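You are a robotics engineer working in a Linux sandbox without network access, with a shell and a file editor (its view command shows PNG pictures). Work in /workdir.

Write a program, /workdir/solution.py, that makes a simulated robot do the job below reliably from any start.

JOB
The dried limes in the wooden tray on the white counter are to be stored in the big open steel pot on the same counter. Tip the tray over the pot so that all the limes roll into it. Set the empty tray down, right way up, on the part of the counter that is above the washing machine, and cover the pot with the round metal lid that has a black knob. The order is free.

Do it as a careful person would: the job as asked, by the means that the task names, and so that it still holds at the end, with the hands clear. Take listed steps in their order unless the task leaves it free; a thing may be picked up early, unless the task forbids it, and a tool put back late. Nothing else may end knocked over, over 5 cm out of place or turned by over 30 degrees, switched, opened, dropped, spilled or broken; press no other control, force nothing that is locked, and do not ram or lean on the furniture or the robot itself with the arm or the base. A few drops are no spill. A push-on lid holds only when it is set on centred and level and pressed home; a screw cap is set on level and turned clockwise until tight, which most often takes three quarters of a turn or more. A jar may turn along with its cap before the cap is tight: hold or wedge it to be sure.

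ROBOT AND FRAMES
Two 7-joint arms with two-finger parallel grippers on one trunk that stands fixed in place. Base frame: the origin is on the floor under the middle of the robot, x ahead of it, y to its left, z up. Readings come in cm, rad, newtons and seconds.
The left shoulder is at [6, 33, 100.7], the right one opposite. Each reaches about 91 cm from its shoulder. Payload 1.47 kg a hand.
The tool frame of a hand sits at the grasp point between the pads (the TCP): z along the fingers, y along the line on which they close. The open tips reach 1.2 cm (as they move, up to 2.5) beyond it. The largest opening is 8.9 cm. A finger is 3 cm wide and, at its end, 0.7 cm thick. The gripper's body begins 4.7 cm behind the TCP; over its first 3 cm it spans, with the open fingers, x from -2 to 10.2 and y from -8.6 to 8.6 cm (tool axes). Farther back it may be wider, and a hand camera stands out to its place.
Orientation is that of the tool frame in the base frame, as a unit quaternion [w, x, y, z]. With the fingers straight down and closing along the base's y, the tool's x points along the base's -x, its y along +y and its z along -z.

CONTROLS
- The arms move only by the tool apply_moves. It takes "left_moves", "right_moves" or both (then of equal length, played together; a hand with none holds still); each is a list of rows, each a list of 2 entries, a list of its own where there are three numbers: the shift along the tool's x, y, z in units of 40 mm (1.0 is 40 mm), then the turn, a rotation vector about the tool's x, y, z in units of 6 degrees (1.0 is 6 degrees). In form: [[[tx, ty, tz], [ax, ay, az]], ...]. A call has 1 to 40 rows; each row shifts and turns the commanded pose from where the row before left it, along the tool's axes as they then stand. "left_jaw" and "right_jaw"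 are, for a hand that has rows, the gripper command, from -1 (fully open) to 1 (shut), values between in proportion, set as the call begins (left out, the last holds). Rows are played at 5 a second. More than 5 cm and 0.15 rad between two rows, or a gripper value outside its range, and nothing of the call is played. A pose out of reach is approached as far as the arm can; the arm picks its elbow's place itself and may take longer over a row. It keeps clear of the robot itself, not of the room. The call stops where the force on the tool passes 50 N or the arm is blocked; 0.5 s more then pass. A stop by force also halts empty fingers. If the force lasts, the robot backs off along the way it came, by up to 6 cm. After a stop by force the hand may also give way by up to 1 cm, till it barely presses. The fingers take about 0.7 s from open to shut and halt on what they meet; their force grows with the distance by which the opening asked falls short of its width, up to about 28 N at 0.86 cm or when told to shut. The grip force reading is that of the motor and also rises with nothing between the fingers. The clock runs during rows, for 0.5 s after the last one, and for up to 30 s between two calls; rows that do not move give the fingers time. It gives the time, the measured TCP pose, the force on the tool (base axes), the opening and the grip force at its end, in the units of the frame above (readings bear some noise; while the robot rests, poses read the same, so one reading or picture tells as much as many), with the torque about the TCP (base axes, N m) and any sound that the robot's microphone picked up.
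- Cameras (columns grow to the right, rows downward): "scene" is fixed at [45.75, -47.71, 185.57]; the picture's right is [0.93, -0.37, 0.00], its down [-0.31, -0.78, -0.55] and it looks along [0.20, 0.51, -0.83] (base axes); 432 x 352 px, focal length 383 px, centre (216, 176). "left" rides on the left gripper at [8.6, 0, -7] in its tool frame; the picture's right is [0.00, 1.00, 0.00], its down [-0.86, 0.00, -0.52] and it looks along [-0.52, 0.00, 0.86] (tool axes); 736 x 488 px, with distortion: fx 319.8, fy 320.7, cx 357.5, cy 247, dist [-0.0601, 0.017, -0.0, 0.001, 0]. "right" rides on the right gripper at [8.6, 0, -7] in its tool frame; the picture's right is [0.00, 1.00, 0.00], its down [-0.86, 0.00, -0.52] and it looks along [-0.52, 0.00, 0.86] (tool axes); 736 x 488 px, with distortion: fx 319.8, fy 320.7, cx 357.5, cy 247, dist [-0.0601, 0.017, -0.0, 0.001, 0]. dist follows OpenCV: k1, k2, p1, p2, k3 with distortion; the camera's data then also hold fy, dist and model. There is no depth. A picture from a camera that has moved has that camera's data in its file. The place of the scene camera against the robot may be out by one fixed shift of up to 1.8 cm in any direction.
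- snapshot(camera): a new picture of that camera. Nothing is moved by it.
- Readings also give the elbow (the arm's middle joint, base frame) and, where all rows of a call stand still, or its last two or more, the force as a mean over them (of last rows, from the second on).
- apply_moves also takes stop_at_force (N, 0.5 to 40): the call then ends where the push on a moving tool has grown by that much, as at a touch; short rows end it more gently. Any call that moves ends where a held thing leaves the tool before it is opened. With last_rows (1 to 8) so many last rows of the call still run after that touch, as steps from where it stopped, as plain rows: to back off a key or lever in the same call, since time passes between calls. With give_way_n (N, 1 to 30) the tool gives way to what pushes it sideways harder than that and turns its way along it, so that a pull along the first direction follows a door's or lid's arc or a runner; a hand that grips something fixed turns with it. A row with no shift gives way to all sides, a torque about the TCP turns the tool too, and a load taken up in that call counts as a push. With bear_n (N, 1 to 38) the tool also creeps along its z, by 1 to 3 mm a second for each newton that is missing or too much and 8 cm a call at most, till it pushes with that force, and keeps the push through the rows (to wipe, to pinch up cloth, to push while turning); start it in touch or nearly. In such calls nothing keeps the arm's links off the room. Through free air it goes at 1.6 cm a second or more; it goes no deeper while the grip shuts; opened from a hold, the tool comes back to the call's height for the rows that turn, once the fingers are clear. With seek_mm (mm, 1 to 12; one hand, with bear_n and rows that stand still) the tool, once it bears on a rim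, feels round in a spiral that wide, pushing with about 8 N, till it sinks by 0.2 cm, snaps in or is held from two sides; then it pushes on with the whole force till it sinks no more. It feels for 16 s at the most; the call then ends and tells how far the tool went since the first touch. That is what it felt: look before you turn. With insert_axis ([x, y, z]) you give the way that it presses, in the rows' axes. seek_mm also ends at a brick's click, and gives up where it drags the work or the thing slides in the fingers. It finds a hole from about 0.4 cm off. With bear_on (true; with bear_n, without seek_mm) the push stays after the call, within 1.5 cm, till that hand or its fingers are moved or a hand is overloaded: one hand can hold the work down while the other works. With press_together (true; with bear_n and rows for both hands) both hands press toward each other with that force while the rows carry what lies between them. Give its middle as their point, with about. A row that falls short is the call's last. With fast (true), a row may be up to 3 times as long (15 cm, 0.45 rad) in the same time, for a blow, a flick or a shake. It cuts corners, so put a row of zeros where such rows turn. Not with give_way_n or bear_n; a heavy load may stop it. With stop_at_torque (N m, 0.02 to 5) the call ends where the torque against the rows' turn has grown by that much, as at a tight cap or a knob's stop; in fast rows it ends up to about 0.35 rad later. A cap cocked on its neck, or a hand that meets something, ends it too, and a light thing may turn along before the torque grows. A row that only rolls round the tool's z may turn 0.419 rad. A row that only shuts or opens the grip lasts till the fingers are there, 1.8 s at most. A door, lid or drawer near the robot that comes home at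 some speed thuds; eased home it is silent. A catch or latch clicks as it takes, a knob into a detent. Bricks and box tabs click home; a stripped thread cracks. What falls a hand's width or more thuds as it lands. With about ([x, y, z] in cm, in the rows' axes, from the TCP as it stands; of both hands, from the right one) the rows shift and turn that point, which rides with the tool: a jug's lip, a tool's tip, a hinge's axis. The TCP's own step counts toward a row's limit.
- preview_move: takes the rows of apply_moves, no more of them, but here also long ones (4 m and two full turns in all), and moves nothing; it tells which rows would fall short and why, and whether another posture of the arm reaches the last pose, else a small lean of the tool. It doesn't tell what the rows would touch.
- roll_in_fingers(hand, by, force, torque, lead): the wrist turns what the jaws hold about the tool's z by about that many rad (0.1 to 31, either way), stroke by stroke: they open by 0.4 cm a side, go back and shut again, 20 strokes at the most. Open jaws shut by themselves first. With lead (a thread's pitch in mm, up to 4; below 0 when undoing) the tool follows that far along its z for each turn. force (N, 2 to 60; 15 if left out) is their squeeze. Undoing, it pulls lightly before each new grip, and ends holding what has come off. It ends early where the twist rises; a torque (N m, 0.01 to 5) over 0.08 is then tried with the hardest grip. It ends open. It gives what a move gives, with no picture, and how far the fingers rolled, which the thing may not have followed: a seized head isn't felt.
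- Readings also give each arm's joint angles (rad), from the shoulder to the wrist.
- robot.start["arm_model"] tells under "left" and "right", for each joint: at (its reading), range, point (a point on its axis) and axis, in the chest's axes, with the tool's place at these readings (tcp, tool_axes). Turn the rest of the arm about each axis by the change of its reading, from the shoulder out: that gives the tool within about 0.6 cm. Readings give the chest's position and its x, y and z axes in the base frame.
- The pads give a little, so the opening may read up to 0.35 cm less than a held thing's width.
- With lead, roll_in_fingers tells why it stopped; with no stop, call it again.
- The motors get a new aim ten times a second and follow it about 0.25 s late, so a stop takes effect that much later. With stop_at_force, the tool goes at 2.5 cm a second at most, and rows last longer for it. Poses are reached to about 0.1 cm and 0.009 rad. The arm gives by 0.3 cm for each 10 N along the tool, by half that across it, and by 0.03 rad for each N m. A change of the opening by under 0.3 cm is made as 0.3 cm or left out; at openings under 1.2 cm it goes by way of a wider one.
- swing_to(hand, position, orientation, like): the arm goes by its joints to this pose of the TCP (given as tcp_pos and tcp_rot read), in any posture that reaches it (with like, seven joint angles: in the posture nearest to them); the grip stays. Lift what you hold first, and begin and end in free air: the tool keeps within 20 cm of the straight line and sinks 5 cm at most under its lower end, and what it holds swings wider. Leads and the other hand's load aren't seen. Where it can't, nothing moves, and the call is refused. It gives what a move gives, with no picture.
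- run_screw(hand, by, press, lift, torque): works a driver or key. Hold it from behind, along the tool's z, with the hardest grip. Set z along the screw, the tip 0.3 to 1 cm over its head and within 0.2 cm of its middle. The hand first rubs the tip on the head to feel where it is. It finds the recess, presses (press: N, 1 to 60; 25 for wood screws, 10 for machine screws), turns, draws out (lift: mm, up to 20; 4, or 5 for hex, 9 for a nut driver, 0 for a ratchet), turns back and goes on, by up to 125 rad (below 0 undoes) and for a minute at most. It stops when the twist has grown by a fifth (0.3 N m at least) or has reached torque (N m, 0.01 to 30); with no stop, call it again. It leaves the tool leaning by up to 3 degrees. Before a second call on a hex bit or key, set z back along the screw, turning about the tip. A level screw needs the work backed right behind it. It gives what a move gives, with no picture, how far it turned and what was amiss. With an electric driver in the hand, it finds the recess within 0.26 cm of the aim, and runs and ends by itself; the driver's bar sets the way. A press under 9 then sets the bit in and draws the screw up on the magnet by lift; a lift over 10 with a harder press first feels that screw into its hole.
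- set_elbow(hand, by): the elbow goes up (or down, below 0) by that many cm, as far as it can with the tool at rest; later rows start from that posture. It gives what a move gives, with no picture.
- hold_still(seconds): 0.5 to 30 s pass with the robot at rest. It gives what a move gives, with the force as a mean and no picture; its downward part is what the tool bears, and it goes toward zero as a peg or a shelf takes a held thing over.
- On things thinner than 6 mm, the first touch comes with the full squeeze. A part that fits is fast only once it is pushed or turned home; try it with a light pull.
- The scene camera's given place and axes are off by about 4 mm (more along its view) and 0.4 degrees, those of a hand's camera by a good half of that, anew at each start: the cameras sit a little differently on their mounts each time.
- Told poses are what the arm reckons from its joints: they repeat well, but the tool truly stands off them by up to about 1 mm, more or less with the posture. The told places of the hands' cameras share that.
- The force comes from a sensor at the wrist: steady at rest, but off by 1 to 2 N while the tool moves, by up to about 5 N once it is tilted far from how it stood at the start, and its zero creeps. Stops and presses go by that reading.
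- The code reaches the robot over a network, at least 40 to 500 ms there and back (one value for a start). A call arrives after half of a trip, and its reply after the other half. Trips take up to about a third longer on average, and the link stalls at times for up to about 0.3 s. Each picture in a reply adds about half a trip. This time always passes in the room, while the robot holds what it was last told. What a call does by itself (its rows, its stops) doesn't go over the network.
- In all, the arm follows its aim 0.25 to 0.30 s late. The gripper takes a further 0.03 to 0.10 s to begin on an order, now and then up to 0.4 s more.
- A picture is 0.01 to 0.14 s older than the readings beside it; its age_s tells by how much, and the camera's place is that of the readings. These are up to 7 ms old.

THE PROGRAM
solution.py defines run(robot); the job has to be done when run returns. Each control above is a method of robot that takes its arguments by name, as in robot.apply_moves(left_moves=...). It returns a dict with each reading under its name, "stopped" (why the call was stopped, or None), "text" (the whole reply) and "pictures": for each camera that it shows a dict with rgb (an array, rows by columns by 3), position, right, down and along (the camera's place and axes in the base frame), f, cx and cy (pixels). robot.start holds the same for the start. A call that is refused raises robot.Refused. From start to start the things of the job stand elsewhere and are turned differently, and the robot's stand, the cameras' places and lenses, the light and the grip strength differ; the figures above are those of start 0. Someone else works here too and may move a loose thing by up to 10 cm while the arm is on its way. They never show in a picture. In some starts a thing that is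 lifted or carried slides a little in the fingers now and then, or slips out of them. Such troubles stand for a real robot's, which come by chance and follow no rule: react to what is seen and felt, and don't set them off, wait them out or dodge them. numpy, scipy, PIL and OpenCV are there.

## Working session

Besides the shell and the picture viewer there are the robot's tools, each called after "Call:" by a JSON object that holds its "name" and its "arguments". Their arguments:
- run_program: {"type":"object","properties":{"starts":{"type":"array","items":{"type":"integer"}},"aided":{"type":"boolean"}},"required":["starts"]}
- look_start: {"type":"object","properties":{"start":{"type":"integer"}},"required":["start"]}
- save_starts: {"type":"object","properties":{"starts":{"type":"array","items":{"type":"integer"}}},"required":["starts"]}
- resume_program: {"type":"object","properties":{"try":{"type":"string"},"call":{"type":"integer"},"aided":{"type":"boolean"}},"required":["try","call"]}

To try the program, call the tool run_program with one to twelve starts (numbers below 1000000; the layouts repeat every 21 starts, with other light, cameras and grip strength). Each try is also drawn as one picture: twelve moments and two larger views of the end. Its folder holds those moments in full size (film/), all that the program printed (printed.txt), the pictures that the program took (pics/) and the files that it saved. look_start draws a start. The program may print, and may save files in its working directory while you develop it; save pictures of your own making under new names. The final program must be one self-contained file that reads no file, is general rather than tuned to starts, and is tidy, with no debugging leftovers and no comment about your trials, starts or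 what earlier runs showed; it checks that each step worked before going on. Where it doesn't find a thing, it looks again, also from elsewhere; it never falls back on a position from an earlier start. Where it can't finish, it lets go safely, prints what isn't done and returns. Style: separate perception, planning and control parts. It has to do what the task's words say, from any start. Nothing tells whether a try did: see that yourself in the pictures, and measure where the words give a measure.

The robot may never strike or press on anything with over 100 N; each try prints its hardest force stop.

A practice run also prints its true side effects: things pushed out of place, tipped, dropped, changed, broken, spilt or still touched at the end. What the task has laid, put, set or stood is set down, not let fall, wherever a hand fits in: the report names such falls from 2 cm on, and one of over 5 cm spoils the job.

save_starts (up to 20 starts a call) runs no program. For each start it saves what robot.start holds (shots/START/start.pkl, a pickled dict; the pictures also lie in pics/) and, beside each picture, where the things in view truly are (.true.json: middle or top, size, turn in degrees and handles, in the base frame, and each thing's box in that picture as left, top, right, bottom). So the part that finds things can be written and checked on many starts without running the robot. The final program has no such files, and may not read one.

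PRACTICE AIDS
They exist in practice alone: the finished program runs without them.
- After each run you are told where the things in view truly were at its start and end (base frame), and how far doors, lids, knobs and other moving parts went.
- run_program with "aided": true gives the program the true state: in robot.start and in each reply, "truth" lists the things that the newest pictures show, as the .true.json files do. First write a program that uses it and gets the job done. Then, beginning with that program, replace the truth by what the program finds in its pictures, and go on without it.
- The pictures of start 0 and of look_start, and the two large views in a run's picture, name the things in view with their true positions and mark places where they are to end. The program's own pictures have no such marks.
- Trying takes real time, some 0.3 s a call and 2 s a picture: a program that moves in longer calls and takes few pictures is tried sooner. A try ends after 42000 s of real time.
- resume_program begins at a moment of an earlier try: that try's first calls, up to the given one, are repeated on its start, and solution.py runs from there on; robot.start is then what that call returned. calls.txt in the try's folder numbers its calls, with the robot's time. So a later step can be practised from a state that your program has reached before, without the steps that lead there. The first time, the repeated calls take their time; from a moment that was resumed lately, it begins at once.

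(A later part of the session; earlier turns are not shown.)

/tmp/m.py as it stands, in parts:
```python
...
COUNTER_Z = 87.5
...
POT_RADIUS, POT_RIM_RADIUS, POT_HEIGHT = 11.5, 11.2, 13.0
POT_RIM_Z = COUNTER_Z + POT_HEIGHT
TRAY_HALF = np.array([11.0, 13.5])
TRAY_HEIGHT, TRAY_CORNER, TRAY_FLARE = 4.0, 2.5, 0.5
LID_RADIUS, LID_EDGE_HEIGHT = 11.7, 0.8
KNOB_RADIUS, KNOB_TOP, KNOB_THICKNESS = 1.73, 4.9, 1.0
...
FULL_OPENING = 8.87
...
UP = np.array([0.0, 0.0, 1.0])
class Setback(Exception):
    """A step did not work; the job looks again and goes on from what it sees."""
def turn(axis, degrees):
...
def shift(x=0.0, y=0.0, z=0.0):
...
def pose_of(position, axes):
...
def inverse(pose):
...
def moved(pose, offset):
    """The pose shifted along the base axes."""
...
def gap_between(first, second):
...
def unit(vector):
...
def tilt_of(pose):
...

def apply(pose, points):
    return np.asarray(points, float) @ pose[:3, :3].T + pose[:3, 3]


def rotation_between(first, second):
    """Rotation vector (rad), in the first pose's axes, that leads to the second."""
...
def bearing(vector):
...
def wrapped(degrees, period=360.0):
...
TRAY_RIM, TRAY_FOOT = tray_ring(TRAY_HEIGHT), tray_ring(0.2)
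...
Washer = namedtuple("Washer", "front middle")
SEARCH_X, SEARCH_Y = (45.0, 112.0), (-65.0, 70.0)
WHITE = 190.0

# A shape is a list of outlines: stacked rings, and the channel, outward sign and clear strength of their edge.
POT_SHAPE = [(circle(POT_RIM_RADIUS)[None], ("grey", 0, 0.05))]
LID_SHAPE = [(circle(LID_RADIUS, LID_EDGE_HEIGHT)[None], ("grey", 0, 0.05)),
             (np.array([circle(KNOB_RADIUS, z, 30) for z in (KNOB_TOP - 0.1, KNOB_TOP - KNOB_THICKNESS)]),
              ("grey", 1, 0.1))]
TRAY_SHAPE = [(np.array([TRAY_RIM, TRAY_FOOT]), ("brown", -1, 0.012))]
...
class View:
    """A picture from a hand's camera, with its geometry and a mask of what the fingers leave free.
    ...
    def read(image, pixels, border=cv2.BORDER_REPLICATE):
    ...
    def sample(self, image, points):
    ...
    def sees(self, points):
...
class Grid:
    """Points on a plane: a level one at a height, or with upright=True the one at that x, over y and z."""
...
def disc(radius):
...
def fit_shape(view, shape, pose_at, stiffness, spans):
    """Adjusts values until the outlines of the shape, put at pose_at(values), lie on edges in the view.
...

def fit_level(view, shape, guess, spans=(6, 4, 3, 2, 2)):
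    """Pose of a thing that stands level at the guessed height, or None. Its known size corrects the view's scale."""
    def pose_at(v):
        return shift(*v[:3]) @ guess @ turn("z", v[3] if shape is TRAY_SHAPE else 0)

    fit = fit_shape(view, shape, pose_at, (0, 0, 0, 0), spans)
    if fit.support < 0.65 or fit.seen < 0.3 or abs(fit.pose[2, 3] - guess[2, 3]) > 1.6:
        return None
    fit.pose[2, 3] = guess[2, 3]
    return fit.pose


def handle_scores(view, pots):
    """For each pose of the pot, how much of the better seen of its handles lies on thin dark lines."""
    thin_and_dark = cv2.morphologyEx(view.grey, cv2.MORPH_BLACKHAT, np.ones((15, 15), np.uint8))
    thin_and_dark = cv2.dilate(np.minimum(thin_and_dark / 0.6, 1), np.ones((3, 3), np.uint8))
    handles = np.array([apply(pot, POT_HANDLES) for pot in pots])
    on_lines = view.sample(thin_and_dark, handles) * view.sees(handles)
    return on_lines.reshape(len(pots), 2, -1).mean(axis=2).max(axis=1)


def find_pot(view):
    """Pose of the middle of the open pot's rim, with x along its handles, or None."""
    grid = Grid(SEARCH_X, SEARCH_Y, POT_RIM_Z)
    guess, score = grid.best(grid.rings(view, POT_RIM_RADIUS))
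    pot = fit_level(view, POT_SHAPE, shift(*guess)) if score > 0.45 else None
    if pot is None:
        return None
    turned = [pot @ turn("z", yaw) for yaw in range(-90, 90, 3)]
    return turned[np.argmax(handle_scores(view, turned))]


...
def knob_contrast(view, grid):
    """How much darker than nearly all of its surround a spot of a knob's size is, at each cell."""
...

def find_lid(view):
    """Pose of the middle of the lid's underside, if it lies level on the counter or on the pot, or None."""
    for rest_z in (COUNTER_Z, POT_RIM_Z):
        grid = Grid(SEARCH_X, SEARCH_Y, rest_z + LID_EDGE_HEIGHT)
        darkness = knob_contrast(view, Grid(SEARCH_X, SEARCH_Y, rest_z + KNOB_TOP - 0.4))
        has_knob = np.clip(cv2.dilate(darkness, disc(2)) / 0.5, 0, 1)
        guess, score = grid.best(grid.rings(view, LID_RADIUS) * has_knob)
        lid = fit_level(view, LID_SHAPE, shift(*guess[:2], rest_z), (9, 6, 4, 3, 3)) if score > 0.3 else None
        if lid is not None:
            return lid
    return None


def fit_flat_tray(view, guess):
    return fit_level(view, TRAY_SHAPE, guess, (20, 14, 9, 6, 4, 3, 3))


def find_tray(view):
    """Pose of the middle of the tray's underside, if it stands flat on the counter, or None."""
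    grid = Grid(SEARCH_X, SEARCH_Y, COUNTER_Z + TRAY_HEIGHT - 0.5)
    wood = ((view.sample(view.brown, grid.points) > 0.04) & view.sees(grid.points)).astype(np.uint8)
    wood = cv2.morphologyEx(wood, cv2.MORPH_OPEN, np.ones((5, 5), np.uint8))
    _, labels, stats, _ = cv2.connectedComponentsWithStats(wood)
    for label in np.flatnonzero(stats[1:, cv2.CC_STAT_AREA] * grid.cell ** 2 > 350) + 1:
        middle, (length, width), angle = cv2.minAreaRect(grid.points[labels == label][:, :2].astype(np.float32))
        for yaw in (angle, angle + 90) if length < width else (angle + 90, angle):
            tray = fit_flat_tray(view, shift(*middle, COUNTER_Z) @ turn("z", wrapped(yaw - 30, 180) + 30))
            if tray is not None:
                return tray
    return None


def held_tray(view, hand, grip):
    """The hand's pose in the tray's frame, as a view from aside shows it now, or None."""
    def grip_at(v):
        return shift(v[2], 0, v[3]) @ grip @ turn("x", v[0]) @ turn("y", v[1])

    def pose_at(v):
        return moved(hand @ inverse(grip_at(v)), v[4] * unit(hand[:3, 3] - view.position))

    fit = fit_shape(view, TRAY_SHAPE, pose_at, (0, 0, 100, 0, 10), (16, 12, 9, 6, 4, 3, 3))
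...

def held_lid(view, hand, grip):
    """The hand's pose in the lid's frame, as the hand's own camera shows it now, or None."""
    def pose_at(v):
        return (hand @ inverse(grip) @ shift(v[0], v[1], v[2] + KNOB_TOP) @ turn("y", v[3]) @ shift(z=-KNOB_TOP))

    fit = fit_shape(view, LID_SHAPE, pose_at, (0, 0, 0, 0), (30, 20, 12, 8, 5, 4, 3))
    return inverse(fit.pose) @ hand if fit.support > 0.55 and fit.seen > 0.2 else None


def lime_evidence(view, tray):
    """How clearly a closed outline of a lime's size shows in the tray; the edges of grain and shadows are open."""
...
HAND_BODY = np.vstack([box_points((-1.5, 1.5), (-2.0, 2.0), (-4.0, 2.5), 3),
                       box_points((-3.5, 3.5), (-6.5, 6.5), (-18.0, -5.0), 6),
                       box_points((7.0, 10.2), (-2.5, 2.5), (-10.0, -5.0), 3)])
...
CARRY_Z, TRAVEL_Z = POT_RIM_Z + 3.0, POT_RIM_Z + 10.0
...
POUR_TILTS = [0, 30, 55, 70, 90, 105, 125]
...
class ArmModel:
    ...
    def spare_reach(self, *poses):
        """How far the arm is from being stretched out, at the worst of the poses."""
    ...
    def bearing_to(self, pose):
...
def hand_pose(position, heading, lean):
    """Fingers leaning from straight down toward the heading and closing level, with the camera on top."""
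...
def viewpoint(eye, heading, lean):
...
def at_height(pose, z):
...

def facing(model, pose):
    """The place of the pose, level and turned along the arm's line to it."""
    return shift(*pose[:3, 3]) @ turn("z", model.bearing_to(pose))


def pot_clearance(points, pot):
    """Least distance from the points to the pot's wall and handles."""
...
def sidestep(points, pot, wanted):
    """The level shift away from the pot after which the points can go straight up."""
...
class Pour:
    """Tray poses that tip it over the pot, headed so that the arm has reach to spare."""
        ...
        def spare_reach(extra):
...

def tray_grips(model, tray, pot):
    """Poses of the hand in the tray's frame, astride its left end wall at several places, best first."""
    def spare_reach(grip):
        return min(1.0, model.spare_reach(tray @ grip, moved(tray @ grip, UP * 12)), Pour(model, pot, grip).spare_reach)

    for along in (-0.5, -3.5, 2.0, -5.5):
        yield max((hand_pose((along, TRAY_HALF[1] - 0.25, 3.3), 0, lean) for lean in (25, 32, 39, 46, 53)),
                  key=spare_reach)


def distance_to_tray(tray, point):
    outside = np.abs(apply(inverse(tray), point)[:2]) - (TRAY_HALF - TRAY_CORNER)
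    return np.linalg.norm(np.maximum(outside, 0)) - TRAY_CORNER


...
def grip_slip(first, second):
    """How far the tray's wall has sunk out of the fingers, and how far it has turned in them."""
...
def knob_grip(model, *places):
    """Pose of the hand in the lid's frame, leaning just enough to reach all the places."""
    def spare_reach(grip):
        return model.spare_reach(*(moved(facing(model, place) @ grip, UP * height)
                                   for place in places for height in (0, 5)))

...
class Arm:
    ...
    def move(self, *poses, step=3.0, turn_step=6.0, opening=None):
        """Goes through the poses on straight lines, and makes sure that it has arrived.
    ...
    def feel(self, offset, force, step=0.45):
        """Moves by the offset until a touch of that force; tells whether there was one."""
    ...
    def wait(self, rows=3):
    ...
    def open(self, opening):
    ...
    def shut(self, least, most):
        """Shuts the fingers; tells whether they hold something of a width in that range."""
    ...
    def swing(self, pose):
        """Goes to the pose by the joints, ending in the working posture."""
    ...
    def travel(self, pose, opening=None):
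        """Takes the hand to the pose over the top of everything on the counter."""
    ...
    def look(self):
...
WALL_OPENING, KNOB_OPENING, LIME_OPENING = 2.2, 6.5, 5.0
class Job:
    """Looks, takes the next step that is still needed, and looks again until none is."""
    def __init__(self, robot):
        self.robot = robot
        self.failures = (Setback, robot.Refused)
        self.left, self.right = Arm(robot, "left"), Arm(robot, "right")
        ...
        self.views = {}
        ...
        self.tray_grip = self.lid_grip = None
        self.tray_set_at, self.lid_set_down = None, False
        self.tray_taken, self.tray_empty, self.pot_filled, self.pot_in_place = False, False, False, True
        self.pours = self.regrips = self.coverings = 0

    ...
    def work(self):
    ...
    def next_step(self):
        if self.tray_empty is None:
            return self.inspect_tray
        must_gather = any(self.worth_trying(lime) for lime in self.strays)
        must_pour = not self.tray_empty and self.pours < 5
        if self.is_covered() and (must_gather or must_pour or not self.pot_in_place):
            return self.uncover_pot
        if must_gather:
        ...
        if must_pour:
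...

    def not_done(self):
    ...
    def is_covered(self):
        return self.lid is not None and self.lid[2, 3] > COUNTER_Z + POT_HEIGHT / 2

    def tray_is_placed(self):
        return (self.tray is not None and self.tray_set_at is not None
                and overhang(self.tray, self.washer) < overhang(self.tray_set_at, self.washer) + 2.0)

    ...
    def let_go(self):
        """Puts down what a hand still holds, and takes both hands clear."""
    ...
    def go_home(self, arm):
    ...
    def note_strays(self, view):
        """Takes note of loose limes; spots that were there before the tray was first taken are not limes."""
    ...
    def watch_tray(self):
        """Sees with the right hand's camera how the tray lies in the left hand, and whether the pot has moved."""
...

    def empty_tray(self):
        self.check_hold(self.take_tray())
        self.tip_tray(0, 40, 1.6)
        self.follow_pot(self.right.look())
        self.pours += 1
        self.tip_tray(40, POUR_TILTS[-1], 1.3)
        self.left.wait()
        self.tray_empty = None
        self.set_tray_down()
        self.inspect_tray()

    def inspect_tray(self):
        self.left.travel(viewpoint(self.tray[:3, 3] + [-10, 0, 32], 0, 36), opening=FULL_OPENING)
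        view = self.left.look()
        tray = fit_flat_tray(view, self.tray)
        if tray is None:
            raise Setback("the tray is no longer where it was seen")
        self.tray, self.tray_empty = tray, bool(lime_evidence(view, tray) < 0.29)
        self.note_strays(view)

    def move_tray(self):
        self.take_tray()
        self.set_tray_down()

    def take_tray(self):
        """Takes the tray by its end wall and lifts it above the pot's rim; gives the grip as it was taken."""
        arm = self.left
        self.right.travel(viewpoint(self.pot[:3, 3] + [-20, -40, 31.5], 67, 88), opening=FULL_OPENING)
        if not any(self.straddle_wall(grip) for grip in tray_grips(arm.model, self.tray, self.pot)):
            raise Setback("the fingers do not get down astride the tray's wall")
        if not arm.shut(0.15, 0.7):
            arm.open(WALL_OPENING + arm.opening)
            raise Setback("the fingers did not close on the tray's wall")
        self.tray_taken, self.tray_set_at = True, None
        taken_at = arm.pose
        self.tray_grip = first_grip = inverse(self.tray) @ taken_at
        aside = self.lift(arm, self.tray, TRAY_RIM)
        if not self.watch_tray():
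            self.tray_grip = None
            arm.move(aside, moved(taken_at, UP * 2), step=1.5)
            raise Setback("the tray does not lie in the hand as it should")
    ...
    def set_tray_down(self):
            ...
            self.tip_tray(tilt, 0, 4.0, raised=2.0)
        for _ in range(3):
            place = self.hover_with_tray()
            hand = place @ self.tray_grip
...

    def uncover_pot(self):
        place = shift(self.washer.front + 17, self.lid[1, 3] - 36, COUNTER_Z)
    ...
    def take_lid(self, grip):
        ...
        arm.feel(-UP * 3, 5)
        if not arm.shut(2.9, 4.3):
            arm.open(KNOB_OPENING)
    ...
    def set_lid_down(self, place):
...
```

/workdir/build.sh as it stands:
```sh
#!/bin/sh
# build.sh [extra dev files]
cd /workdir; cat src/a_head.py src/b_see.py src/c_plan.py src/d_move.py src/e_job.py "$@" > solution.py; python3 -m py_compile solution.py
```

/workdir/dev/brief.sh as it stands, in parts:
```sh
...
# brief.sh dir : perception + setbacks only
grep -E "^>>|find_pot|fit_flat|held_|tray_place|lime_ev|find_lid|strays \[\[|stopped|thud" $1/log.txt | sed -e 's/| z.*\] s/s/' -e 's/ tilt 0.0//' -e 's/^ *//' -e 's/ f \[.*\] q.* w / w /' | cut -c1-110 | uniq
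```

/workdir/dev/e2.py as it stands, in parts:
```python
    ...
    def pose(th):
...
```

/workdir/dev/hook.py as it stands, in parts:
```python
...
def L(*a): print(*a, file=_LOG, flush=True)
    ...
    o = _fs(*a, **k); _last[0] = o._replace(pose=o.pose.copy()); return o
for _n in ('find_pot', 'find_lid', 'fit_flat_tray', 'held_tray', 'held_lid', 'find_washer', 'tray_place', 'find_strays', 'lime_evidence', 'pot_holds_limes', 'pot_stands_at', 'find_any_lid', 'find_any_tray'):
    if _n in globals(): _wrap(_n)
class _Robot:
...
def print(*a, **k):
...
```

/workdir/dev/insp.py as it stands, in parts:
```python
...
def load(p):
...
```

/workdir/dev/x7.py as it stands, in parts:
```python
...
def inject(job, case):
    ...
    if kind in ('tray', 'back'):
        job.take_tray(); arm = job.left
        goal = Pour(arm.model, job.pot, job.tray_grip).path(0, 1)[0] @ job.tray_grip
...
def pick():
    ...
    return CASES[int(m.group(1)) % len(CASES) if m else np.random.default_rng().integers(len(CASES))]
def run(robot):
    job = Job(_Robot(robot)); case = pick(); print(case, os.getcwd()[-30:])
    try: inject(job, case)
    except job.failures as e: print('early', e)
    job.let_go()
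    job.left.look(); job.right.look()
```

View /workdir/v/a.png

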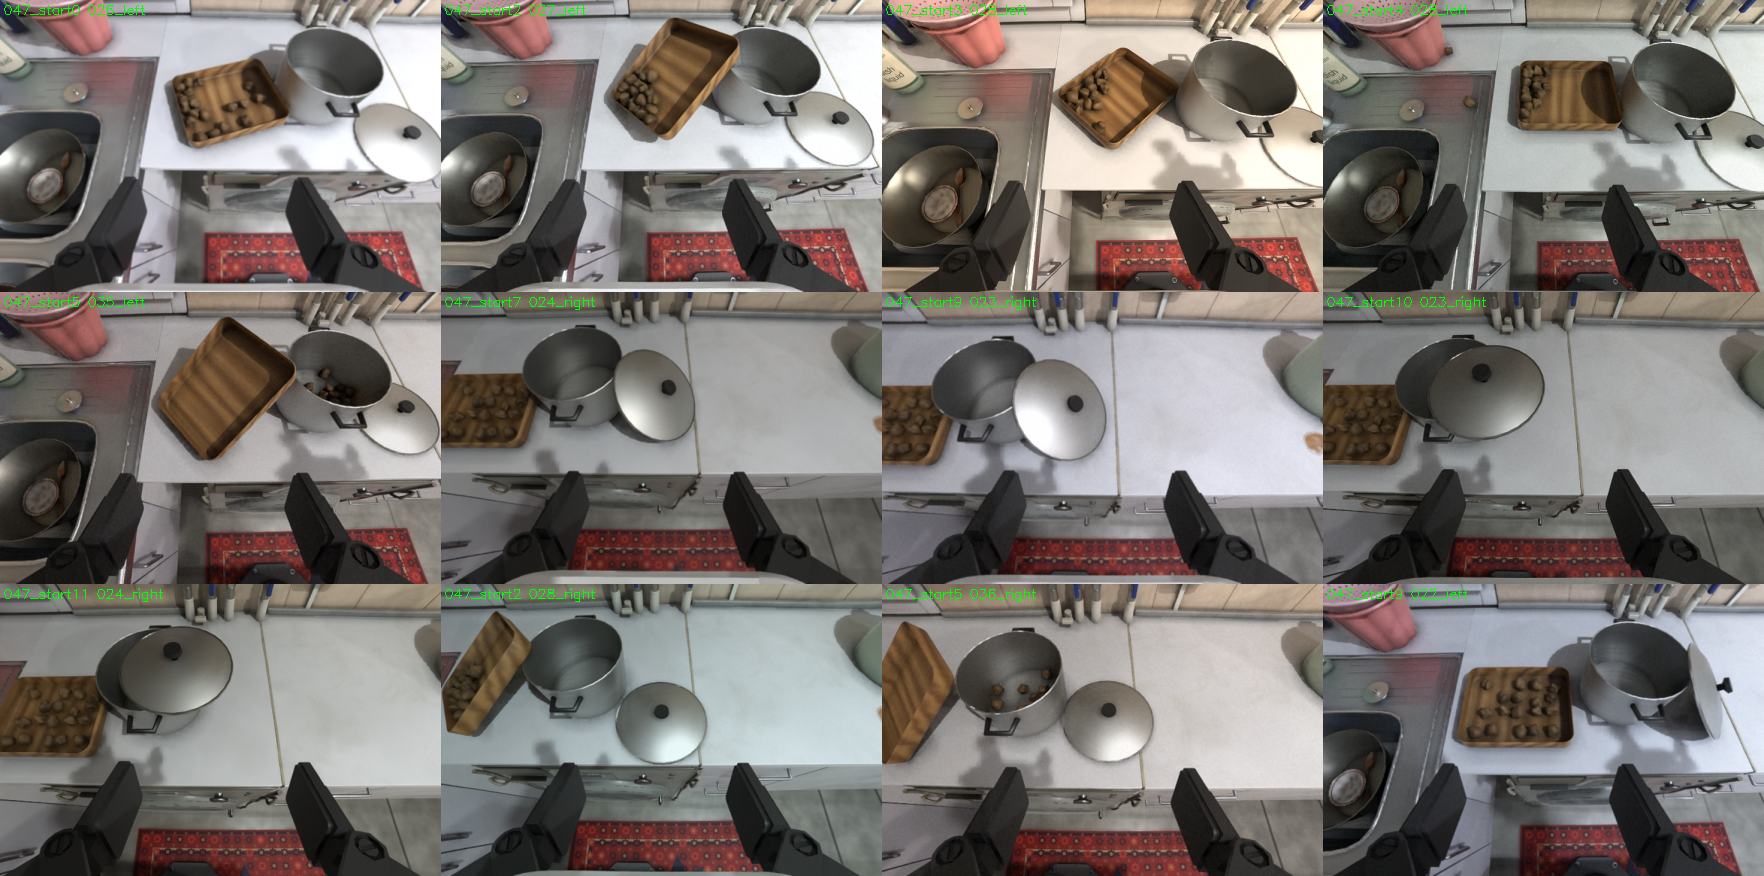

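```bash
cd /workdir && cp -r src dev/src_045 && python3 - <<'E'
import re
def sub(path, old, new):
    s=open(path).read(); assert s.count(old)==1,(path,old[:50],s.count(old)); open(path,'w').write(s.replace(old,new))
A,B,C,J='src/a_head.py','src/b_see.py','src/c_plan.py','src/e_job.py'

sub(A,'''def apply(pose, points):''','''def is_slanted(pose):
    return tilt_of(pose) > 5


def apply(pose, points):''')

s=open(B).read()
old=s[s.index('def fit_level('):s.index('def handle_scores(')]
sub(B,old,'''def lowest(pose, shape):
    rings, _ = shape[0]
    return apply(pose, rings)[..., 2].min()


def fit_resting(view, shape, guesses, spans=(6, 4, 3, 2, 2)):
    """Pose of a thing that rests as high as guessed, from the guess that fits best, or None.

    A level guess stays level. The thing's known size corrects the view's scale.
    """
    best, best_support = None, 0.65
    for guess in guesses:
        may_turn = [is_slanted(guess), is_slanted(guess), shape is TRAY_SHAPE]
        fit = fit_shape(view, shape, lambda v: shift(*v[:3]) @ guess @ turn("xyz", v[3:] * may_turn), [0] * 6, spans)
        rise = lowest(fit.pose, shape) - lowest(guess, shape)
        if fit.support > best_support and fit.seen > 0.3 and abs(rise) < 1.6:
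            best, best_support = moved(fit.pose, -UP * rise), fit.support
    return best


def fit_fallen(view, shape, tops, height):
    """Pose of a thing of that height that has fallen and leans to some side, from guesses of its top, or None."""
    poses = [top @ turn("z", side) @ turn("y", 35) @ turn("z", -side) @ shift(z=-height)
             for top in tops for side in range(0, 360, 45)]
    guesses = [moved(pose, UP * (COUNTER_Z - lowest(pose, shape))) for pose in poses]
    return fit_resting(view, shape, guesses, (40, 30, 20, 14, 9, 6, 4, 3, 3))


''')
sub(B,'fit_level(view, POT_SHAPE, shift(*guess))','fit_resting(view, POT_SHAPE, [shift(*guess)])')
sub(B,'SEARCH_X, SEARCH_Y = (45.0, 112.0), (-65.0, 70.0)\n','SEARCH_X, SEARCH_Y = (45.0, 112.0), (-65.0, 70.0)\nLEANING_Z = POT_RIM_Z - 3.0\n')
s=open(B).read()
old=s[s.index('def find_lid('):s.index('def held_lid(')]
sub(B,old,'''def find_lid(view):
    """Pose of the middle of the lid's underside, if it lies on the counter or on the pot or leans on it, or None."""
    for rest_z in (COUNTER_Z, POT_RIM_Z):
        grid = Grid(SEARCH_X, SEARCH_Y, rest_z + LID_EDGE_HEIGHT)
        darkness = knob_contrast(view, Grid(SEARCH_X, SEARCH_Y, rest_z + KNOB_TOP - 0.4))
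        has_knob = np.clip(cv2.dilate(darkness, disc(2)) / 0.5, 0, 1)
        guess, score = grid.best(grid.rings(view, LID_RADIUS) * has_knob)
        lid = fit_resting(view, LID_SHAPE, [shift(*guess[:2], rest_z)], (9, 6, 4, 3, 3)) if score > 0.3 else None
        if lid is not None:
            return lid
    grid = Grid(SEARCH_X, SEARCH_Y, LEANING_Z)
    knob, _ = grid.best(knob_contrast(view, grid))
    return fit_fallen(view, LID_SHAPE, [shift(*knob)], KNOB_TOP)


def fit_tray(view, *guesses):
    return fit_resting(view, TRAY_SHAPE, guesses, (20, 14, 9, 6, 4, 3, 3))


def wood_patches(view, z):
    """Level poses on the counter under the tray-sized patches of wood that show at a height, both ways round."""
    grid = Grid(SEARCH_X, SEARCH_Y, z)
    wood = ((view.sample(view.brown, grid.points) > 0.04) & view.sees(grid.points)).astype(np.uint8)
    wood = cv2.morphologyEx(wood, cv2.MORPH_OPEN, np.ones((5, 5), np.uint8))
    _, labels, stats, _ = cv2.connectedComponentsWithStats(wood)
    for label in np.flatnonzero(stats[1:, cv2.CC_STAT_AREA] * grid.cell ** 2 > 350) + 1:
        middle, _, angle = cv2.minAreaRect(grid.points[labels == label][:, :2].astype(np.float32))
        for yaw in (angle, angle + 90):
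            yield shift(*middle, COUNTER_Z) @ turn("z", wrapped(yaw - 30, 180) + 30)


def find_tray(view):
    """Pose of the middle of the tray's underside, if it stands or leans right way up on the counter, or None."""
    tray = fit_tray(view, *wood_patches(view, COUNTER_Z + TRAY_HEIGHT - 0.5))
    return fit_fallen(view, TRAY_SHAPE, wood_patches(view, LEANING_Z), TRAY_HEIGHT) if tray is None else tray


def held_tray(view, hand, grip):
    """The hand's pose in the tray's frame, as a view from aside shows it now, or None. The tray may droop."""
    def grip_at(v, droop):
        drooped = shift(*grip[:3, 3]) @ turn("x", -droop) @ shift(*-grip[:3, 3]) @ grip
        return shift(v[2], 0, v[3]) @ drooped @ turn("x", v[0]) @ turn("y", v[1])

    def pose_at(v, droop):
        return moved(hand @ inverse(grip_at(v, droop)), v[4] * unit(hand[:3, 3] - view.position))

    best, best_support = None, 0.55
    for droop in (0, 20, 40):
        fit = fit_shape(view, TRAY_SHAPE, lambda v: pose_at(v, droop), (0, 0, 100, 0, 10), (16, 12, 9, 6, 4, 3, 3))
        if fit.support > best_support and fit.seen > 0.5 and abs(fit.values[4]) < 3:
            best, best_support = grip_at(fit.values, droop), fit.support + 0.1
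    return best


''')

sub(C,'''def facing(model, pose):
    """The place of the pose, level and turned along the arm's line to it."""
    return shift(*pose[:3, 3]) @ turn("z", model.bearing_to(pose))
''','''def levelled(pose):
    return shift(*pose[:3, 3]) @ turn("z", bearing(pose[:3, 0]))


def facing(model, pose):
    """The place and the slant of the pose, turned along the arm's line to it."""
    slant = Rotation.from_rotvec(unit(np.cross(UP, pose[:3, 2])) * tilt_of(pose), degrees=True)
    return pose_of(pose[:3, 3], slant.as_matrix()) @ turn("z", model.bearing_to(pose))
''')
sub(C,'def tray_grips(model, tray, pot):','def end_grips(model, tray, pot):')
sub(C,'''def distance_to_tray(''','''def side_grips(model, tray, pot):
    """Poses of the hand in the tray's frame, astride its near side wall, in reach and clear of the pot."""
    upright = hand_pose(tray[:3, 3], model.bearing_to(tray), 35)
    for along in (-1.0, -4.0, -7.0):
        grips = [hand_pose((0.25 - TRAY_HALF[0], along, 3.3), heading, lean)
                 for heading in (-90, 90) for lean in (5, 15, 25)]
        for grip in sorted(grips, key=lambda grip: np.linalg.norm(rotation_between(upright, tray @ grip))):
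            hand = tray @ grip
            if model.spare_reach(hand, moved(hand, UP * 12)) > 1.0 and pot_clearance(apply(hand, HAND_BODY), pot) > 1.0:
                yield grip
                break


def distance_to_tray(''')
sub(C,'''moved(facing(model, place) @ grip, UP * height)''','''moved(facing(model, place) @ grip, UP * height)''')

sub(J,'''        self.tray_set_at, self.lid_set_down = None, False
''','''        self.tray_set_at, self.lid_set_down = None, False
        self.tray_tipped = self.end_wall_lined = False
''')
sub(J,'''        if self.tray_empty is None:
            return self.inspect_tray
''','''        if is_slanted(self.lid):
            return self.park_lid
        if is_slanted(self.tray) or self.end_wall_lined:
            return self.rearrange_tray
        if self.tray_empty is None:
            return self.inspect_tray
''')
sub(J,'return self.uncover_pot','return self.park_lid')
sub(J,'self.lid[2, 3] > COUNTER_Z + POT_HEIGHT / 2','self.lid[2, 3] > POT_RIM_Z - 1')
sub(J,'''        return (self.tray is not None and self.tray_set_at is not None
''','''        return (self.tray is not None and self.tray_set_at is not None and not is_slanted(self.tray)
''')
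s=open(J).read()
old=s[s.index('    def empty_tray('):s.index('        for _ in range(3):\n            place = self.hover')]
sub(J,old,'''    def empty_tray(self):
        first_grip = self.take_tray(end_grips)
        self.check_hold(first_grip)
        self.tip_tray(0, 40, 1.6)
        self.watch_tray()
        self.check_hold(first_grip)
        self.pours += 1
        self.tip_tray(40, POUR_TILTS[-1], 1.3)
        self.left.wait()
        self.tray_empty = None
        self.set_tray_down()
        self.inspect_tray()

    def inspect_tray(self):
        self.left.travel(viewpoint(self.tray[:3, 3] + [-10, 0, 32], 0, 36), opening=FULL_OPENING)
        view = self.left.look()
        tray = fit_tray(view, self.tray)
        if tray is None:
            raise Setback("the tray is no longer where it was seen")
        self.tray, self.tray_empty = tray, bool(lime_evidence(view, tray) < 0.29)
        self.note_strays(view)

    def move_tray(self):
        self.take_tray(end_grips)
        self.set_tray_down()

    def rearrange_tray(self):
        """Takes the tray by a side, lets the limes roll away from its end wall and sets it down level."""
        self.take_tray(side_grips)
        if self.tray_empty is False:
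            self.tip_tray(0, 30, 1.6)
        self.set_tray_down()
        self.tray_set_at = None

    def take_tray(self, grips_for):
        """Takes the tray by a wall and lifts it above the pot's rim; gives the grip as it was taken."""
        arm = self.left
        self.end_wall_lined = False
        self.right.travel(viewpoint(self.pot[:3, 3] + [-20, -40, 31.5], 67, 88), opening=FULL_OPENING)
        if not any(self.straddle_wall(grip) for grip in grips_for(arm.model, self.tray, self.pot)):
            self.end_wall_lined = grips_for is end_grips
            raise Setback("the fingers do not get down astride the tray's wall")
        if not arm.shut(0.15, 0.7):
            arm.open(WALL_OPENING + arm.opening)
            raise Setback("the fingers did not close on the tray's wall")
        self.tray_taken, self.tray_tipped, self.tray_set_at, self.blocked = True, False, None, []
        taken_at = arm.pose
        self.tray_grip = first_grip = inverse(self.tray) @ taken_at
        aside = self.lift(arm, self.tray, TRAY_RIM)
        if not self.watch_tray():
            self.tray_grip = None
            arm.move(aside, moved(taken_at, UP * 2), step=1.5)
            raise Setback("the tray does not lie in the hand as it should")
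        return first_grip

    def straddle_wall(self, grip):
        """Lowers the open fingers on both sides of the wall; tells whether they got down past the limes."""
        arm = self.left
        arm.travel(self.tray @ moved(grip, UP * 9), opening=WALL_OPENING)
        expected, self.tray = self.tray, fit_tray(arm.look(), self.tray)
        if self.tray is None or gap_between(self.tray, expected) > 2.5:
            raise Setback("the tray is no longer where it was seen")
        arm.move(self.tray @ moved(grip, UP * 4.6))
        arm.feel(-self.tray[:3, 2] * 4.6, 5)
        return (inverse(self.tray) @ arm.pose)[2, 3] < grip[2, 3] + 0.4

    def lift(self, arm, thing, outline):
        """Lifts a thing level to the carrying height without brushing the pot; gives the pose from which it rose."""
        grip = inverse(thing) @ arm.pose
        arm.move(moved(arm.pose, UP * 1.5), step=0.5)
        offset = sidestep(apply(thing, outline), self.pot, 2.0) * (thing[2, 3] < POT_RIM_Z - 1)
        aside = moved(arm.pose, offset)
        arm.move(aside, at_height(levelled(moved(thing, offset)), CARRY_Z) @ grip, step=1.4, turn_step=3.0)
        return aside

    def check_hold(self, first_grip):
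        sunk, turned = grip_slip(first_grip, self.tray_grip)
        if self.regrips < 2 and (sunk > 1.3 or turned > 9):
            self.regrips += 1
            raise Setback("the tray has slid in the fingers and has to be taken anew")

    def tip_tray(self, first, last, pace, raised=0.0):
        self.tray_tipped = True
        path = Pour(self.left.model, self.pot, self.tray_grip).path(first, last, pace)
        self.left.move(*(moved(tray @ self.tray_grip, UP * raised) for tray in path), step=2.5, turn_step=5.5)
        self.tray_tipped = last > 0

    def set_tray_down(self):
        arm = self.left
        if self.tray_tipped:
            self.tip_tray(tilt_of(arm.pose @ inverse(self.tray_grip)), 0, 4.0, raised=2.0)
''')
s=open(J).read()
old=s[s.index('    def uncover_pot('):s.index('        if not arm.shut(2.9, 4.3)')]
sub(J,old,'''    def parking_place(self):
        return shift(self.washer.front + 17, self.pot[1, 3] - 36, COUNTER_Z)

    def park_lid(self):
        self.take_lid(knob_grip(self.right.model, self.lid, self.parking_place()))
        self.set_lid_down(self.parking_place())

    def return_lid(self):
        self.set_lid_down(self.lid if self.is_covered() else self.parking_place())

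    def take_lid(self, grip):
        arm = self.right
        self.go_home(arm)
        arm.swing(facing(arm.model, self.lid) @ grip @ shift(3, 0, -9))
        seen = find_lid(arm.look())
        if seen is None or gap_between(seen, self.lid) > 2.5:
            raise Setback("the lid is no longer where it was seen")
        self.lid = facing(arm.model, seen)
        arm.move(self.lid @ moved(grip, UP * 3), opening=KNOB_OPENING)
        arm.feel(-self.lid[:3, 2] * 3, 5)
''')
E
sed -i "s/'fit_flat_tray', /'fit_tray', 'fit_fallen', /" dev/hook.py; sed -i 's/fit_flat|/fit_tray|fit_fallen|/' dev/brief.sh; sed -i 's/job.take_tray()/job.take_tray(end_grips)/' dev/x7.py
cat src/a_head.py src/b_see.py src/c_plan.py src/d_move.py src/e_job.py > /tmp/m.py; awk 'length>120' /tmp/m.py
cat > dev/lean2.py <<'E'
import sys,glob,time; sys.path[:0]=['/tmp','/workdir/dev']
from m import *
from insp import load
def S(o): return None if o is None else (np.round(o[:3,3],1).tolist(),round(bearing(o[:2,0])),round(tilt_of(o)))
for d in ['runs/047_start%d'%s for s in (0,2,3,4,5,7,9,10,11)]+['runs/045_start66']:
    for side in ('left','right'):
        p=sorted(glob.glob(f'{d}/pics/*_{side}.png'))[-1] if '047' in d else f'{d}/pics/'+('023_left.png' if side=='left' else '024_right.png')
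        v=View(load(p),8.87); t=time.time()
        print(d[5:],side[0],'tray',S(find_tray(v)),'lid',S(find_lid(v)),'pot',S(find_pot(v)),round(time.time()-t,1))
E
python3 dev/lean2.py
```

```text
047_start0 l tray ([78.4, 29.2, 87.5], 18, 0) lid ([67.6, -16.5, 87.5], 0, 0) pot ([82.8, 4.4, 100.5], -3, 0) 0.1
047_start0 r tray ([78.2, 29.6, 87.5], 18, 0) lid ([67.5, -16.6, 87.5], 0, 0) pot ([82.4, 5.0, 100.5], 0, 0) 0.1
047_start2 l tray ([80.5, 28.4, 93.7], 43, 24) lid ([71.4, -14.9, 87.5], 0, 0) pot ([82.8, 5.0, 100.5], -3, 0) 0.3
047_start2 r tray ([75.8, 23.6, 98.2], 37, 50) lid ([71.2, -15.5, 87.5], 0, 0) pot ([82.3, 4.9, 100.5], 0, 0) 0.3
047_start3 l tray ([80.0, 26.9, 87.5], 44, 0) lid ([65.5, -22.1, 87.5], 0, 0) pot ([77.2, -0.4, 100.5], 0, 0) 0.1
047_start3 r tray ([80.2, 27.7, 87.5], 44, 0) lid ([65.7, -22.2, 87.5], 0, 0) pot ([77.2, 0.0, 100.5], 0, 0) 0.1
047_start4 l tray ([80.6, 24.8, 87.5], 0, 0) lid ([64.7, -20.6, 87.5], 0, 0) pot ([77.1, -0.0, 100.5], -3, 0) 0.1
047_start4 r tray ([80.8, 24.6, 87.5], 0, 0) lid ([64.7, -20.8, 87.5], 0, 0) pot ([77.1, -0.2, 100.5], -3, 0) 0.1
047_start5 l tray ([73.8, 30.8, 93.8], 41, 29) lid ([72.2, -17.3, 87.5], 0, 0) pot ([77.3, 4.9, 100.5], 0, 0) 0.3
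047_start5 r tray ([74.3, 30.6, 93.9], 40, 30) lid ([71.6, -17.1, 87.5], 0, 0) pot ([77.1, 4.7, 100.5], 0, 0) 0.3
047_start7 l tray ([76.0, 32.8, 87.5], 0, 0) lid ([77.1, -14.9, 93.0], 0, 32) pot ([82.4, 4.7, 100.5], 0, 0) 0.3
047_start7 r tray ([76.5, 32.8, 87.5], 0, 0) lid ([77.1, -14.9, 93.4], 0, 34) pot ([82.6, 4.8, 100.5], 0, 0) 0.3
047_start9 l tray ([71.1, 38.2, 87.5], 0, 0) lid ([71.8, -6.8, 93.9], 0, 37) pot ([77.4, 10.0, 100.5], -3, 0) 0.3
047_start9 r tray None lid ([72.1, -6.9, 94.2], 0, 39) pot ([77.4, 10.4, 100.5], 0, 0) 0.3
047_start10 l tray ([70.9, 33.5, 87.5], 0, 0) lid ([73.2, -3.1, 100.5], 0, 0) pot None 0.1
047_start10 r tray ([70.9, 33.2, 87.5], 0, 0) lid ([73.9, -3.5, 100.5], 0, 0) pot None 0.1
047_start11 l tray ([71.3, 28.0, 87.5], 0, 0) lid ([76.0, -4.8, 100.5], 0, 0) pot None 0.1
047_start11 r tray ([71.3, 27.8, 87.5], 0, 0) lid ([77.1, -6.0, 100.5], 0, 0) pot None 0.1
045_start66 l tray ([74.6, 25.3, 93.8], 38, 30) lid ([65.6, -22.3, 87.5], 0, 0) pot ([77.4, -0.7, 100.5], 0, 0) 0.3
045_start66 r tray ([74.7, 25.9, 93.9], 38, 30) lid ([65.5, -21.8, 87.5], 0, 0) pot ([77.1, 0.2, 100.5], 0, 0) 0.3
```

```bash
cd /workdir && python3 - <<'E'
s=open('dev/x7.py').read()
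s=s[:s.index('def run(robot)')]+'''def run(robot):
    job = Job(_Robot(robot)); case = pick(); print(case)
    for _ in range(3):
        try: inject(job, case); break
        except job.failures as e: print('early', e); job.let_go()
    job.let_go(); L('>> INJECTED')
    job.work(); job.let_go(); print('missing', job.not_done())
'''
open('dev/x7.py','w').write(s)
E
./build.sh dev/hook.py dev/x7.py; tail -2 runs/047_start2/log.txt | cut -c1-200
```

```text
21 snap left ('tray', [80.1, 29.0, 96.7], 42.0, 26) (' pot', [82.0, 5.0, 94.0], 0.0, 0)
22 snap right ('tray', [80.1, 29.0, 96.7], 42.0, 26) (' pot', [82.0, 5.0, 94.0], 0.0, 0)
```

Call:
{"name": "run_program", "arguments": {"starts": [2,3,5,7,9,0], "aided": true}}

```text
start 2: the program ran to its end; ended at 157 s after 74 calls; force stops 0; side effects: dried lime tray was dropped, not set down; picture: runs/048_start2/film.png
truly, at the start (base frame, cm): dried lime tray middle [76.0, 33.0, 89.5], turned 0.0 degrees; festive pot middle [82.0, 5.0, 94.0], turned 0.0 degrees; dried lime middle [83.0, 41.8, 89.0], turned 179.0 degrees; dried lime middle [74.0, 41.3, 88.8], turned 74.0 degrees; dried lime middle [68.6, 43.0, 89.1], turned -167.0 degrees; dried lime middle [78.8, 36.8, 89.1], turned 144.0 degrees; dried lime middle [74.6, 36.4, 88.8], turned -17.0 degrees; dried lime middle [69.3, 38.9, 88.8], turned 133.0 degrees; dried lime middle [83.0, 32.5, 89.3], turned 171.0 degrees; dried lime middle [78.8, 33.3, 89.1], turned -108.0 degrees; dried lime middle [74.0, 33.1, 89.3], turned -174.0 degrees; dried lime middle [68.7, 32.1, 88.9], turned 157.0 degrees; dried lime middle [82.7, 28.2, 89.3], turned -6.0 degrees; dried lime middle [77.1, 28.4, 88.9], turned -91.0 degrees; dried lime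 middle [74.6, 28.4, 88.8], turned -140.0 degrees; dried lime middle [69.2, 29.2, 88.9], turned -179.0 degrees
truly, at the end (base frame, cm): dried lime tray middle [81.9, 26.0, 97.5], turned 37.0 degrees; festive pot middle [82.0, 5.0, 94.0], turned 0.0 degrees; dried lime middle [95.2, 69.3, 88.0], turned -14.0 degrees; dried lime middle [77.0, 36.2, 92.2], turned 164.0 degrees; dried lime middle [73.4, 33.5, 94.3], turned -23.0 degrees; dried lime middle [81.0, 39.3, 91.8], turned 164.0 degrees; dried lime middle [79.0, 38.0, 91.0], turned 7.0 degrees; dried lime middle [76.2, 31.1, 95.2], turned -98.0 degrees; dried lime middle [83.5, 38.3, 93.3], turned 81.0 degrees; dried lime middle [81.8, 36.1, 92.0], turned 175.0 degrees; dried lime middle [79.0, 35.0, 93.1], turned -63.0 degrees; dried lime middle [75.8, 33.9, 93.5], turned -118.0 degrees; dried lime middle [84.4, 35.3, 92.0], turned 63.0 degrees; dried lime middle [83.0, 33.5, 93.1], turned -122.0 degrees; dried lime middle [81.1, 33.4, 93.0], turned -117.0 degrees; dried lime middle [78.8, 32.3, 94.2], turned 178.0 degrees
('tray', 1, 0)
Setback: the left hand did not get where it was sent (out of reach)
Setback: the fingers do not get down astride the tray's wall
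Setback: the fingers do not get down astride the tray's wall
Setback: the fingers do not get down astride the tray's wall
Setback: the fingers do not get down astride the tray's wall
Setback: the fingers do not get down astride the tray's wall
Setback: the fingers do not get down astride the tray's wall
Setback: the fingers do not get down astride the tray's wall
Setback: the fingers do not get down astride the tray's wall
Setback: the fingers do not get down astride the tray's wall
missing ['the tray is not known to be empty', 'no limes were seen in the pot', '1 lime(s) lie on the counter', 'the tray is not set down above the washing machine', 'the pot is not covered']

start 3: the program ran to its end; ended at 168 s after 77 calls; force stops 0; side effects: dried lime tray was dropped, not set down; picture: runs/048_start3/film.png
truly, at the start (base frame, cm): dried lime tray middle [71.0, 28.0, 89.5], turned 0.0 degrees; festive pot middle [77.0, 0.0, 94.0], turned 0.0 degrees; dried lime middle [78.0, 36.8, 89.0], turned 179.0 degrees; dried lime middle [69.0, 36.3, 88.8], turned 74.0 degrees; dried lime middle [63.6, 38.0, 89.1], turned -167.0 degrees; dried lime middle [73.8, 31.8, 89.1], turned 144.0 degrees; dried lime middle [69.6, 31.4, 88.8], turned -17.0 degrees; dried lime middle [64.3, 33.9, 88.8], turned 133.0 degrees; dried lime middle [78.0, 27.5, 89.3], turned 171.0 degrees; dried lime middle [73.8, 28.3, 89.1], turned -108.0 degrees; dried lime middle [69.0, 28.1, 89.3], turned -174.0 degrees; dried lime middle [63.7, 27.1, 88.9], turned 157.0 degrees; dried lime middle [77.7, 23.2, 89.3], turned -6.0 degrees; dried lime middle [72.1, 23.4, 88.9], turned -91.0 degrees; dried lime middle [69.6, 23.4, 88.8], turned -140.0 degrees; dried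 lime middle [64.2, 24.2, 88.9], turned -179.0 degrees
truly, at the end (base frame, cm): dried lime tray middle [73.7, 25.3, 89.5], turned 90.0 degrees; festive pot middle [77.0, 0.0, 94.0], turned 0.0 degrees; festive pot lid middle [76.9, 0.1, 102.9], turned -165.0 degrees; boiler radiator heat knob middle [80.2, -11.1, 150.6], turned to 90.0 degrees (shut 0.0, open 180.0); washer power button middle [53.5, -23.5, 78.5], slid to -0.0 (shut 0.0, open 0.3); boiler tap heat knob middle [80.2, -6.5, 150.6], turned to 90.0 degrees (shut 0.0, open 180.0); boiler season knob middle [80.2, -1.9, 150.6], turned to 60.0 degrees (shut 0.0, open 120.0); washer programme dial middle [52.1, -15.2, 76.1], turned to 0.0 degrees (shut 0.0, open 240.0)
truly, parts that move: boiler radiator heat knob turns from 0 (shut) to 180 (open) degrees: 90 at the start, 90 to 90 on the way, 90 at the end; washer power button slides from 0 (shut) to 3 (open) mm: -0 at the start, -0 to -0 on the way, -0 at the end; boiler tap heat knob turns from 0 (shut) to 180 (open) degrees: 90 at the start, 90 to 90 on the way, 90 at the end; boiler season knob turns from 0 (shut) to 120 (open) degrees: 60 at the start, 60 to 60 on the way, 60 at the end; washer programme dial turns from 0 (shut) to 240 (open) degrees: 0 at the start, 0 to 0 on the way, 0 at the end
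('tray', 1, 25)
missing []

start 5: the program ran to its end; ended at 160 s after 73 calls; force stops 0; side effects: none; picture: runs/048_start5/film.png
truly, at the start (base frame, cm): dried lime tray middle [71.0, 33.0, 89.5], turned 0.0 degrees; festive pot middle [77.0, 5.0, 94.0], turned 0.0 degrees; dried lime middle [78.0, 41.8, 89.0], turned 179.0 degrees; dried lime middle [69.0, 41.3, 88.8], turned 74.0 degrees; dried lime middle [63.6, 43.0, 89.1], turned -167.0 degrees; dried lime middle [73.8, 36.8, 89.1], turned 144.0 degrees; dried lime middle [69.6, 36.4, 88.8], turned -17.0 degrees; dried lime middle [64.3, 38.9, 88.8], turned 133.0 degrees; dried lime middle [78.0, 32.5, 89.3], turned 171.0 degrees; dried lime middle [73.8, 33.3, 89.1], turned -108.0 degrees; dried lime middle [69.0, 33.1, 89.3], turned -174.0 degrees; dried lime middle [63.7, 32.1, 88.9], turned 157.0 degrees; dried lime middle [77.7, 28.2, 89.3], turned -6.0 degrees; dried lime middle [72.1, 28.4, 88.9], turned -91.0 degrees; dried lime middle [69.6, 28.4, 88.8], turned -140.0 degrees; dried lime middle [64.2, 29.2, 88.9], turned -179.0 degrees
truly, at the end (base frame, cm): dried lime tray middle [72.5, 30.0, 89.5], turned 90.0 degrees; festive pot middle [77.0, 5.0, 94.0], turned 0.0 degrees; festive pot lid middle [77.0, 4.8, 102.9], turned -77.0 degrees; washer power button middle [53.5, -18.5, 78.5], slid to -0.0 (shut 0.0, open 0.3); boiler radiator heat knob middle [80.2, -6.1, 150.6], turned to 90.0 degrees (shut 0.0, open 180.0); washer programme dial middle [52.1, -10.2, 76.1], turned to 0.0 degrees (shut 0.0, open 240.0)
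truly, parts that move: washer power button slides from 0 (shut) to 3 (open) mm: -0 at the start, -0 to -0 on the way, -0 at the end; boiler radiator heat knob turns from 0 (shut) to 180 (open) degrees: 90 at the start, 90 to 90 on the way, 90 at the end; washer programme dial turns from 0 (shut) to 240 (open) degrees: 0 at the start, 0 to 0 on the way, 0 at the end
('back', 1, 30)
missing []

start 7: the program ran to its end; ended at 358 s after 163 calls; force stops 0; side effects: none; picture: runs/048_start7/film.png
truly, at the start (base frame, cm): dried lime tray middle [76.0, 33.0, 89.5], turned 0.0 degrees; festive pot middle [82.0, 5.0, 94.0], turned 0.0 degrees; dried lime middle [83.0, 41.8, 89.0], turned 179.0 degrees; dried lime middle [74.0, 41.3, 88.8], turned 74.0 degrees; dried lime middle [68.6, 43.0, 89.1], turned -167.0 degrees; dried lime middle [78.8, 36.8, 89.1], turned 144.0 degrees; dried lime middle [74.6, 36.4, 88.8], turned -17.0 degrees; dried lime middle [69.3, 38.9, 88.8], turned 133.0 degrees; dried lime middle [83.0, 32.5, 89.3], turned 171.0 degrees; dried lime middle [78.8, 33.3, 89.1], turned -108.0 degrees; dried lime middle [74.0, 33.1, 89.3], turned -174.0 degrees; dried lime middle [68.7, 32.1, 88.9], turned 157.0 degrees; dried lime middle [82.7, 28.2, 89.3], turned -6.0 degrees; dried lime middle [77.1, 28.4, 88.9], turned -91.0 degrees; dried lime middle [74.6, 28.4, 88.8], turned -140.0 degrees; dried lime middle [69.2, 29.2, 88.9], turned -179.0 degrees
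truly, at the end (base frame, cm): dried lime tray middle [78.7, 29.8, 89.5], turned 90.0 degrees; festive pot middle [82.0, 5.1, 94.0], turned 0.0 degrees; counter above the washer top [84.0, 13.0, 87.5], turned 0.0 degrees; festive pot lid middle [82.0, 4.8, 102.9], turned 104.0 degrees; washer power button middle [58.5, -18.5, 78.5], slid to -0.0 (shut 0.0, open 0.3)
truly, parts that move: washer power button slides from 0 (shut) to 3 (open) mm: -0 at the start, -0 to -0 on the way, -0 at the end
('lid', 0.3, 0)
Setback: the lid is no longer where it was seen
Setback: the lid is no longer where it was seen
Setback: the lid is no longer where it was seen
Setback: the lid is no longer where it was seen
Setback: the tray has slid in the fingers and has to be taken anew
Setback: the tray has slid in the fingers and has to be taken anew
missing []

start 9: the program ran to its end; ended at 204 s after 94 calls; force stops 0; side effects: none; picture: runs/048_start9/film.png
truly, at the start (base frame, cm): dried lime tray middle [71.0, 38.0, 89.5], turned 0.0 degrees; festive pot middle [77.0, 10.0, 94.0], turned 0.0 degrees; dried lime middle [78.0, 46.8, 89.0], turned 179.0 degrees; dried lime middle [69.0, 46.3, 88.8], turned 74.0 degrees; dried lime middle [63.6, 48.0, 89.1], turned -167.0 degrees; dried lime middle [73.8, 41.8, 89.1], turned 144.0 degrees; dried lime middle [69.6, 41.4, 88.8], turned -17.0 degrees; dried lime middle [64.3, 43.9, 88.8], turned 133.0 degrees; dried lime middle [78.0, 37.5, 89.3], turned 171.0 degrees; dried lime middle [73.8, 38.3, 89.1], turned -108.0 degrees; dried lime middle [69.0, 38.1, 89.3], turned -174.0 degrees; dried lime middle [63.7, 37.1, 88.9], turned 157.0 degrees; dried lime middle [77.7, 33.2, 89.3], turned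 -6.0 degrees; dried lime middle [72.1, 33.4, 88.9], turned -91.0 degrees; dried lime middle [69.6, 33.4, 88.8], turned -140.0 degrees; dried lime middle [64.2, 34.2, 88.9], turned -179.0 degrees
truly, at the end (base frame, cm): dried lime tray middle [72.6, 35.4, 89.5], turned 90.0 degrees; festive pot middle [77.0, 10.2, 94.0], turned 0.0 degrees; counter above the washer top [79.0, 18.0, 87.5], turned 0.0 degrees; festive pot lid middle [77.2, 10.0, 102.9], turned -175.0 degrees; washer power button middle [53.5, -13.5, 78.5], slid to -0.0 (shut 0.0, open 0.3)
truly, parts that move: washer power button slides from 0 (shut) to 3 (open) mm: -0 at the start, -0 to -0 on the way, -0 at the end
('lid', 0.5, 0)
early what the right hand held has slipped out
Setback: what the right hand held has slipped out
missing []

start 0: the program ran to its end; ended at 332 s after 147 calls; force stops 0; side effects: dried lime tray was dropped, not set down; picture: runs/048_start0/film.png
truly, at the start (base frame, cm): dried lime tray middle [76.0, 33.0, 89.5], turned 0.0 degrees; festive pot middle [82.0, 5.0, 94.0], turned 0.0 degrees; dried lime middle [83.0, 41.8, 89.0], turned 179.0 degrees; dried lime middle [74.0, 41.3, 88.8], turned 74.0 degrees; dried lime middle [68.6, 43.0, 89.1], turned -167.0 degrees; dried lime middle [78.8, 36.8, 89.1], turned 144.0 degrees; dried lime middle [74.6, 36.4, 88.8], turned -17.0 degrees; dried lime middle [69.3, 38.9, 88.8], turned 133.0 degrees; dried lime middle [83.0, 32.5, 89.3], turned 171.0 degrees; dried lime middle [78.8, 33.3, 89.1], turned -108.0 degrees; dried lime middle [74.0, 33.1, 89.3], turned -174.0 degrees; dried lime middle [68.7, 32.1, 88.9], turned 157.0 degrees; dried lime middle [82.7, 28.2, 89.3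], turned -6.0 degrees; dried lime middle [77.1, 28.4, 88.9], turned -91.0 degrees; dried lime middle [74.6, 28.4, 88.8], turned -140.0 degrees; dried lime middle [69.2, 29.2, 88.9], turned -179.0 degrees
truly, at the end (base frame, cm): dried lime tray middle [78.6, 30.2, 89.5], turned 90.0 degrees; festive pot middle [82.0, 5.0, 94.0], turned 0.0 degrees; festive pot lid middle [82.1, 4.8, 102.9], turned -168.0 degrees; washer power button middle [58.5, -18.5, 78.5], slid to -0.0 (shut 0.0, open 0.3)
truly, parts that move: washer power button slides from 0 (shut) to 3 (open) mm: -0 at the start, -0 to -0 on the way, -0 at the end
('tray', 0.5, 0)
Setback: the fingers do not get down astride the tray's wall
Setback: what the left hand held has slipped out
Setback: what the left hand held has slipped out
missing []
```

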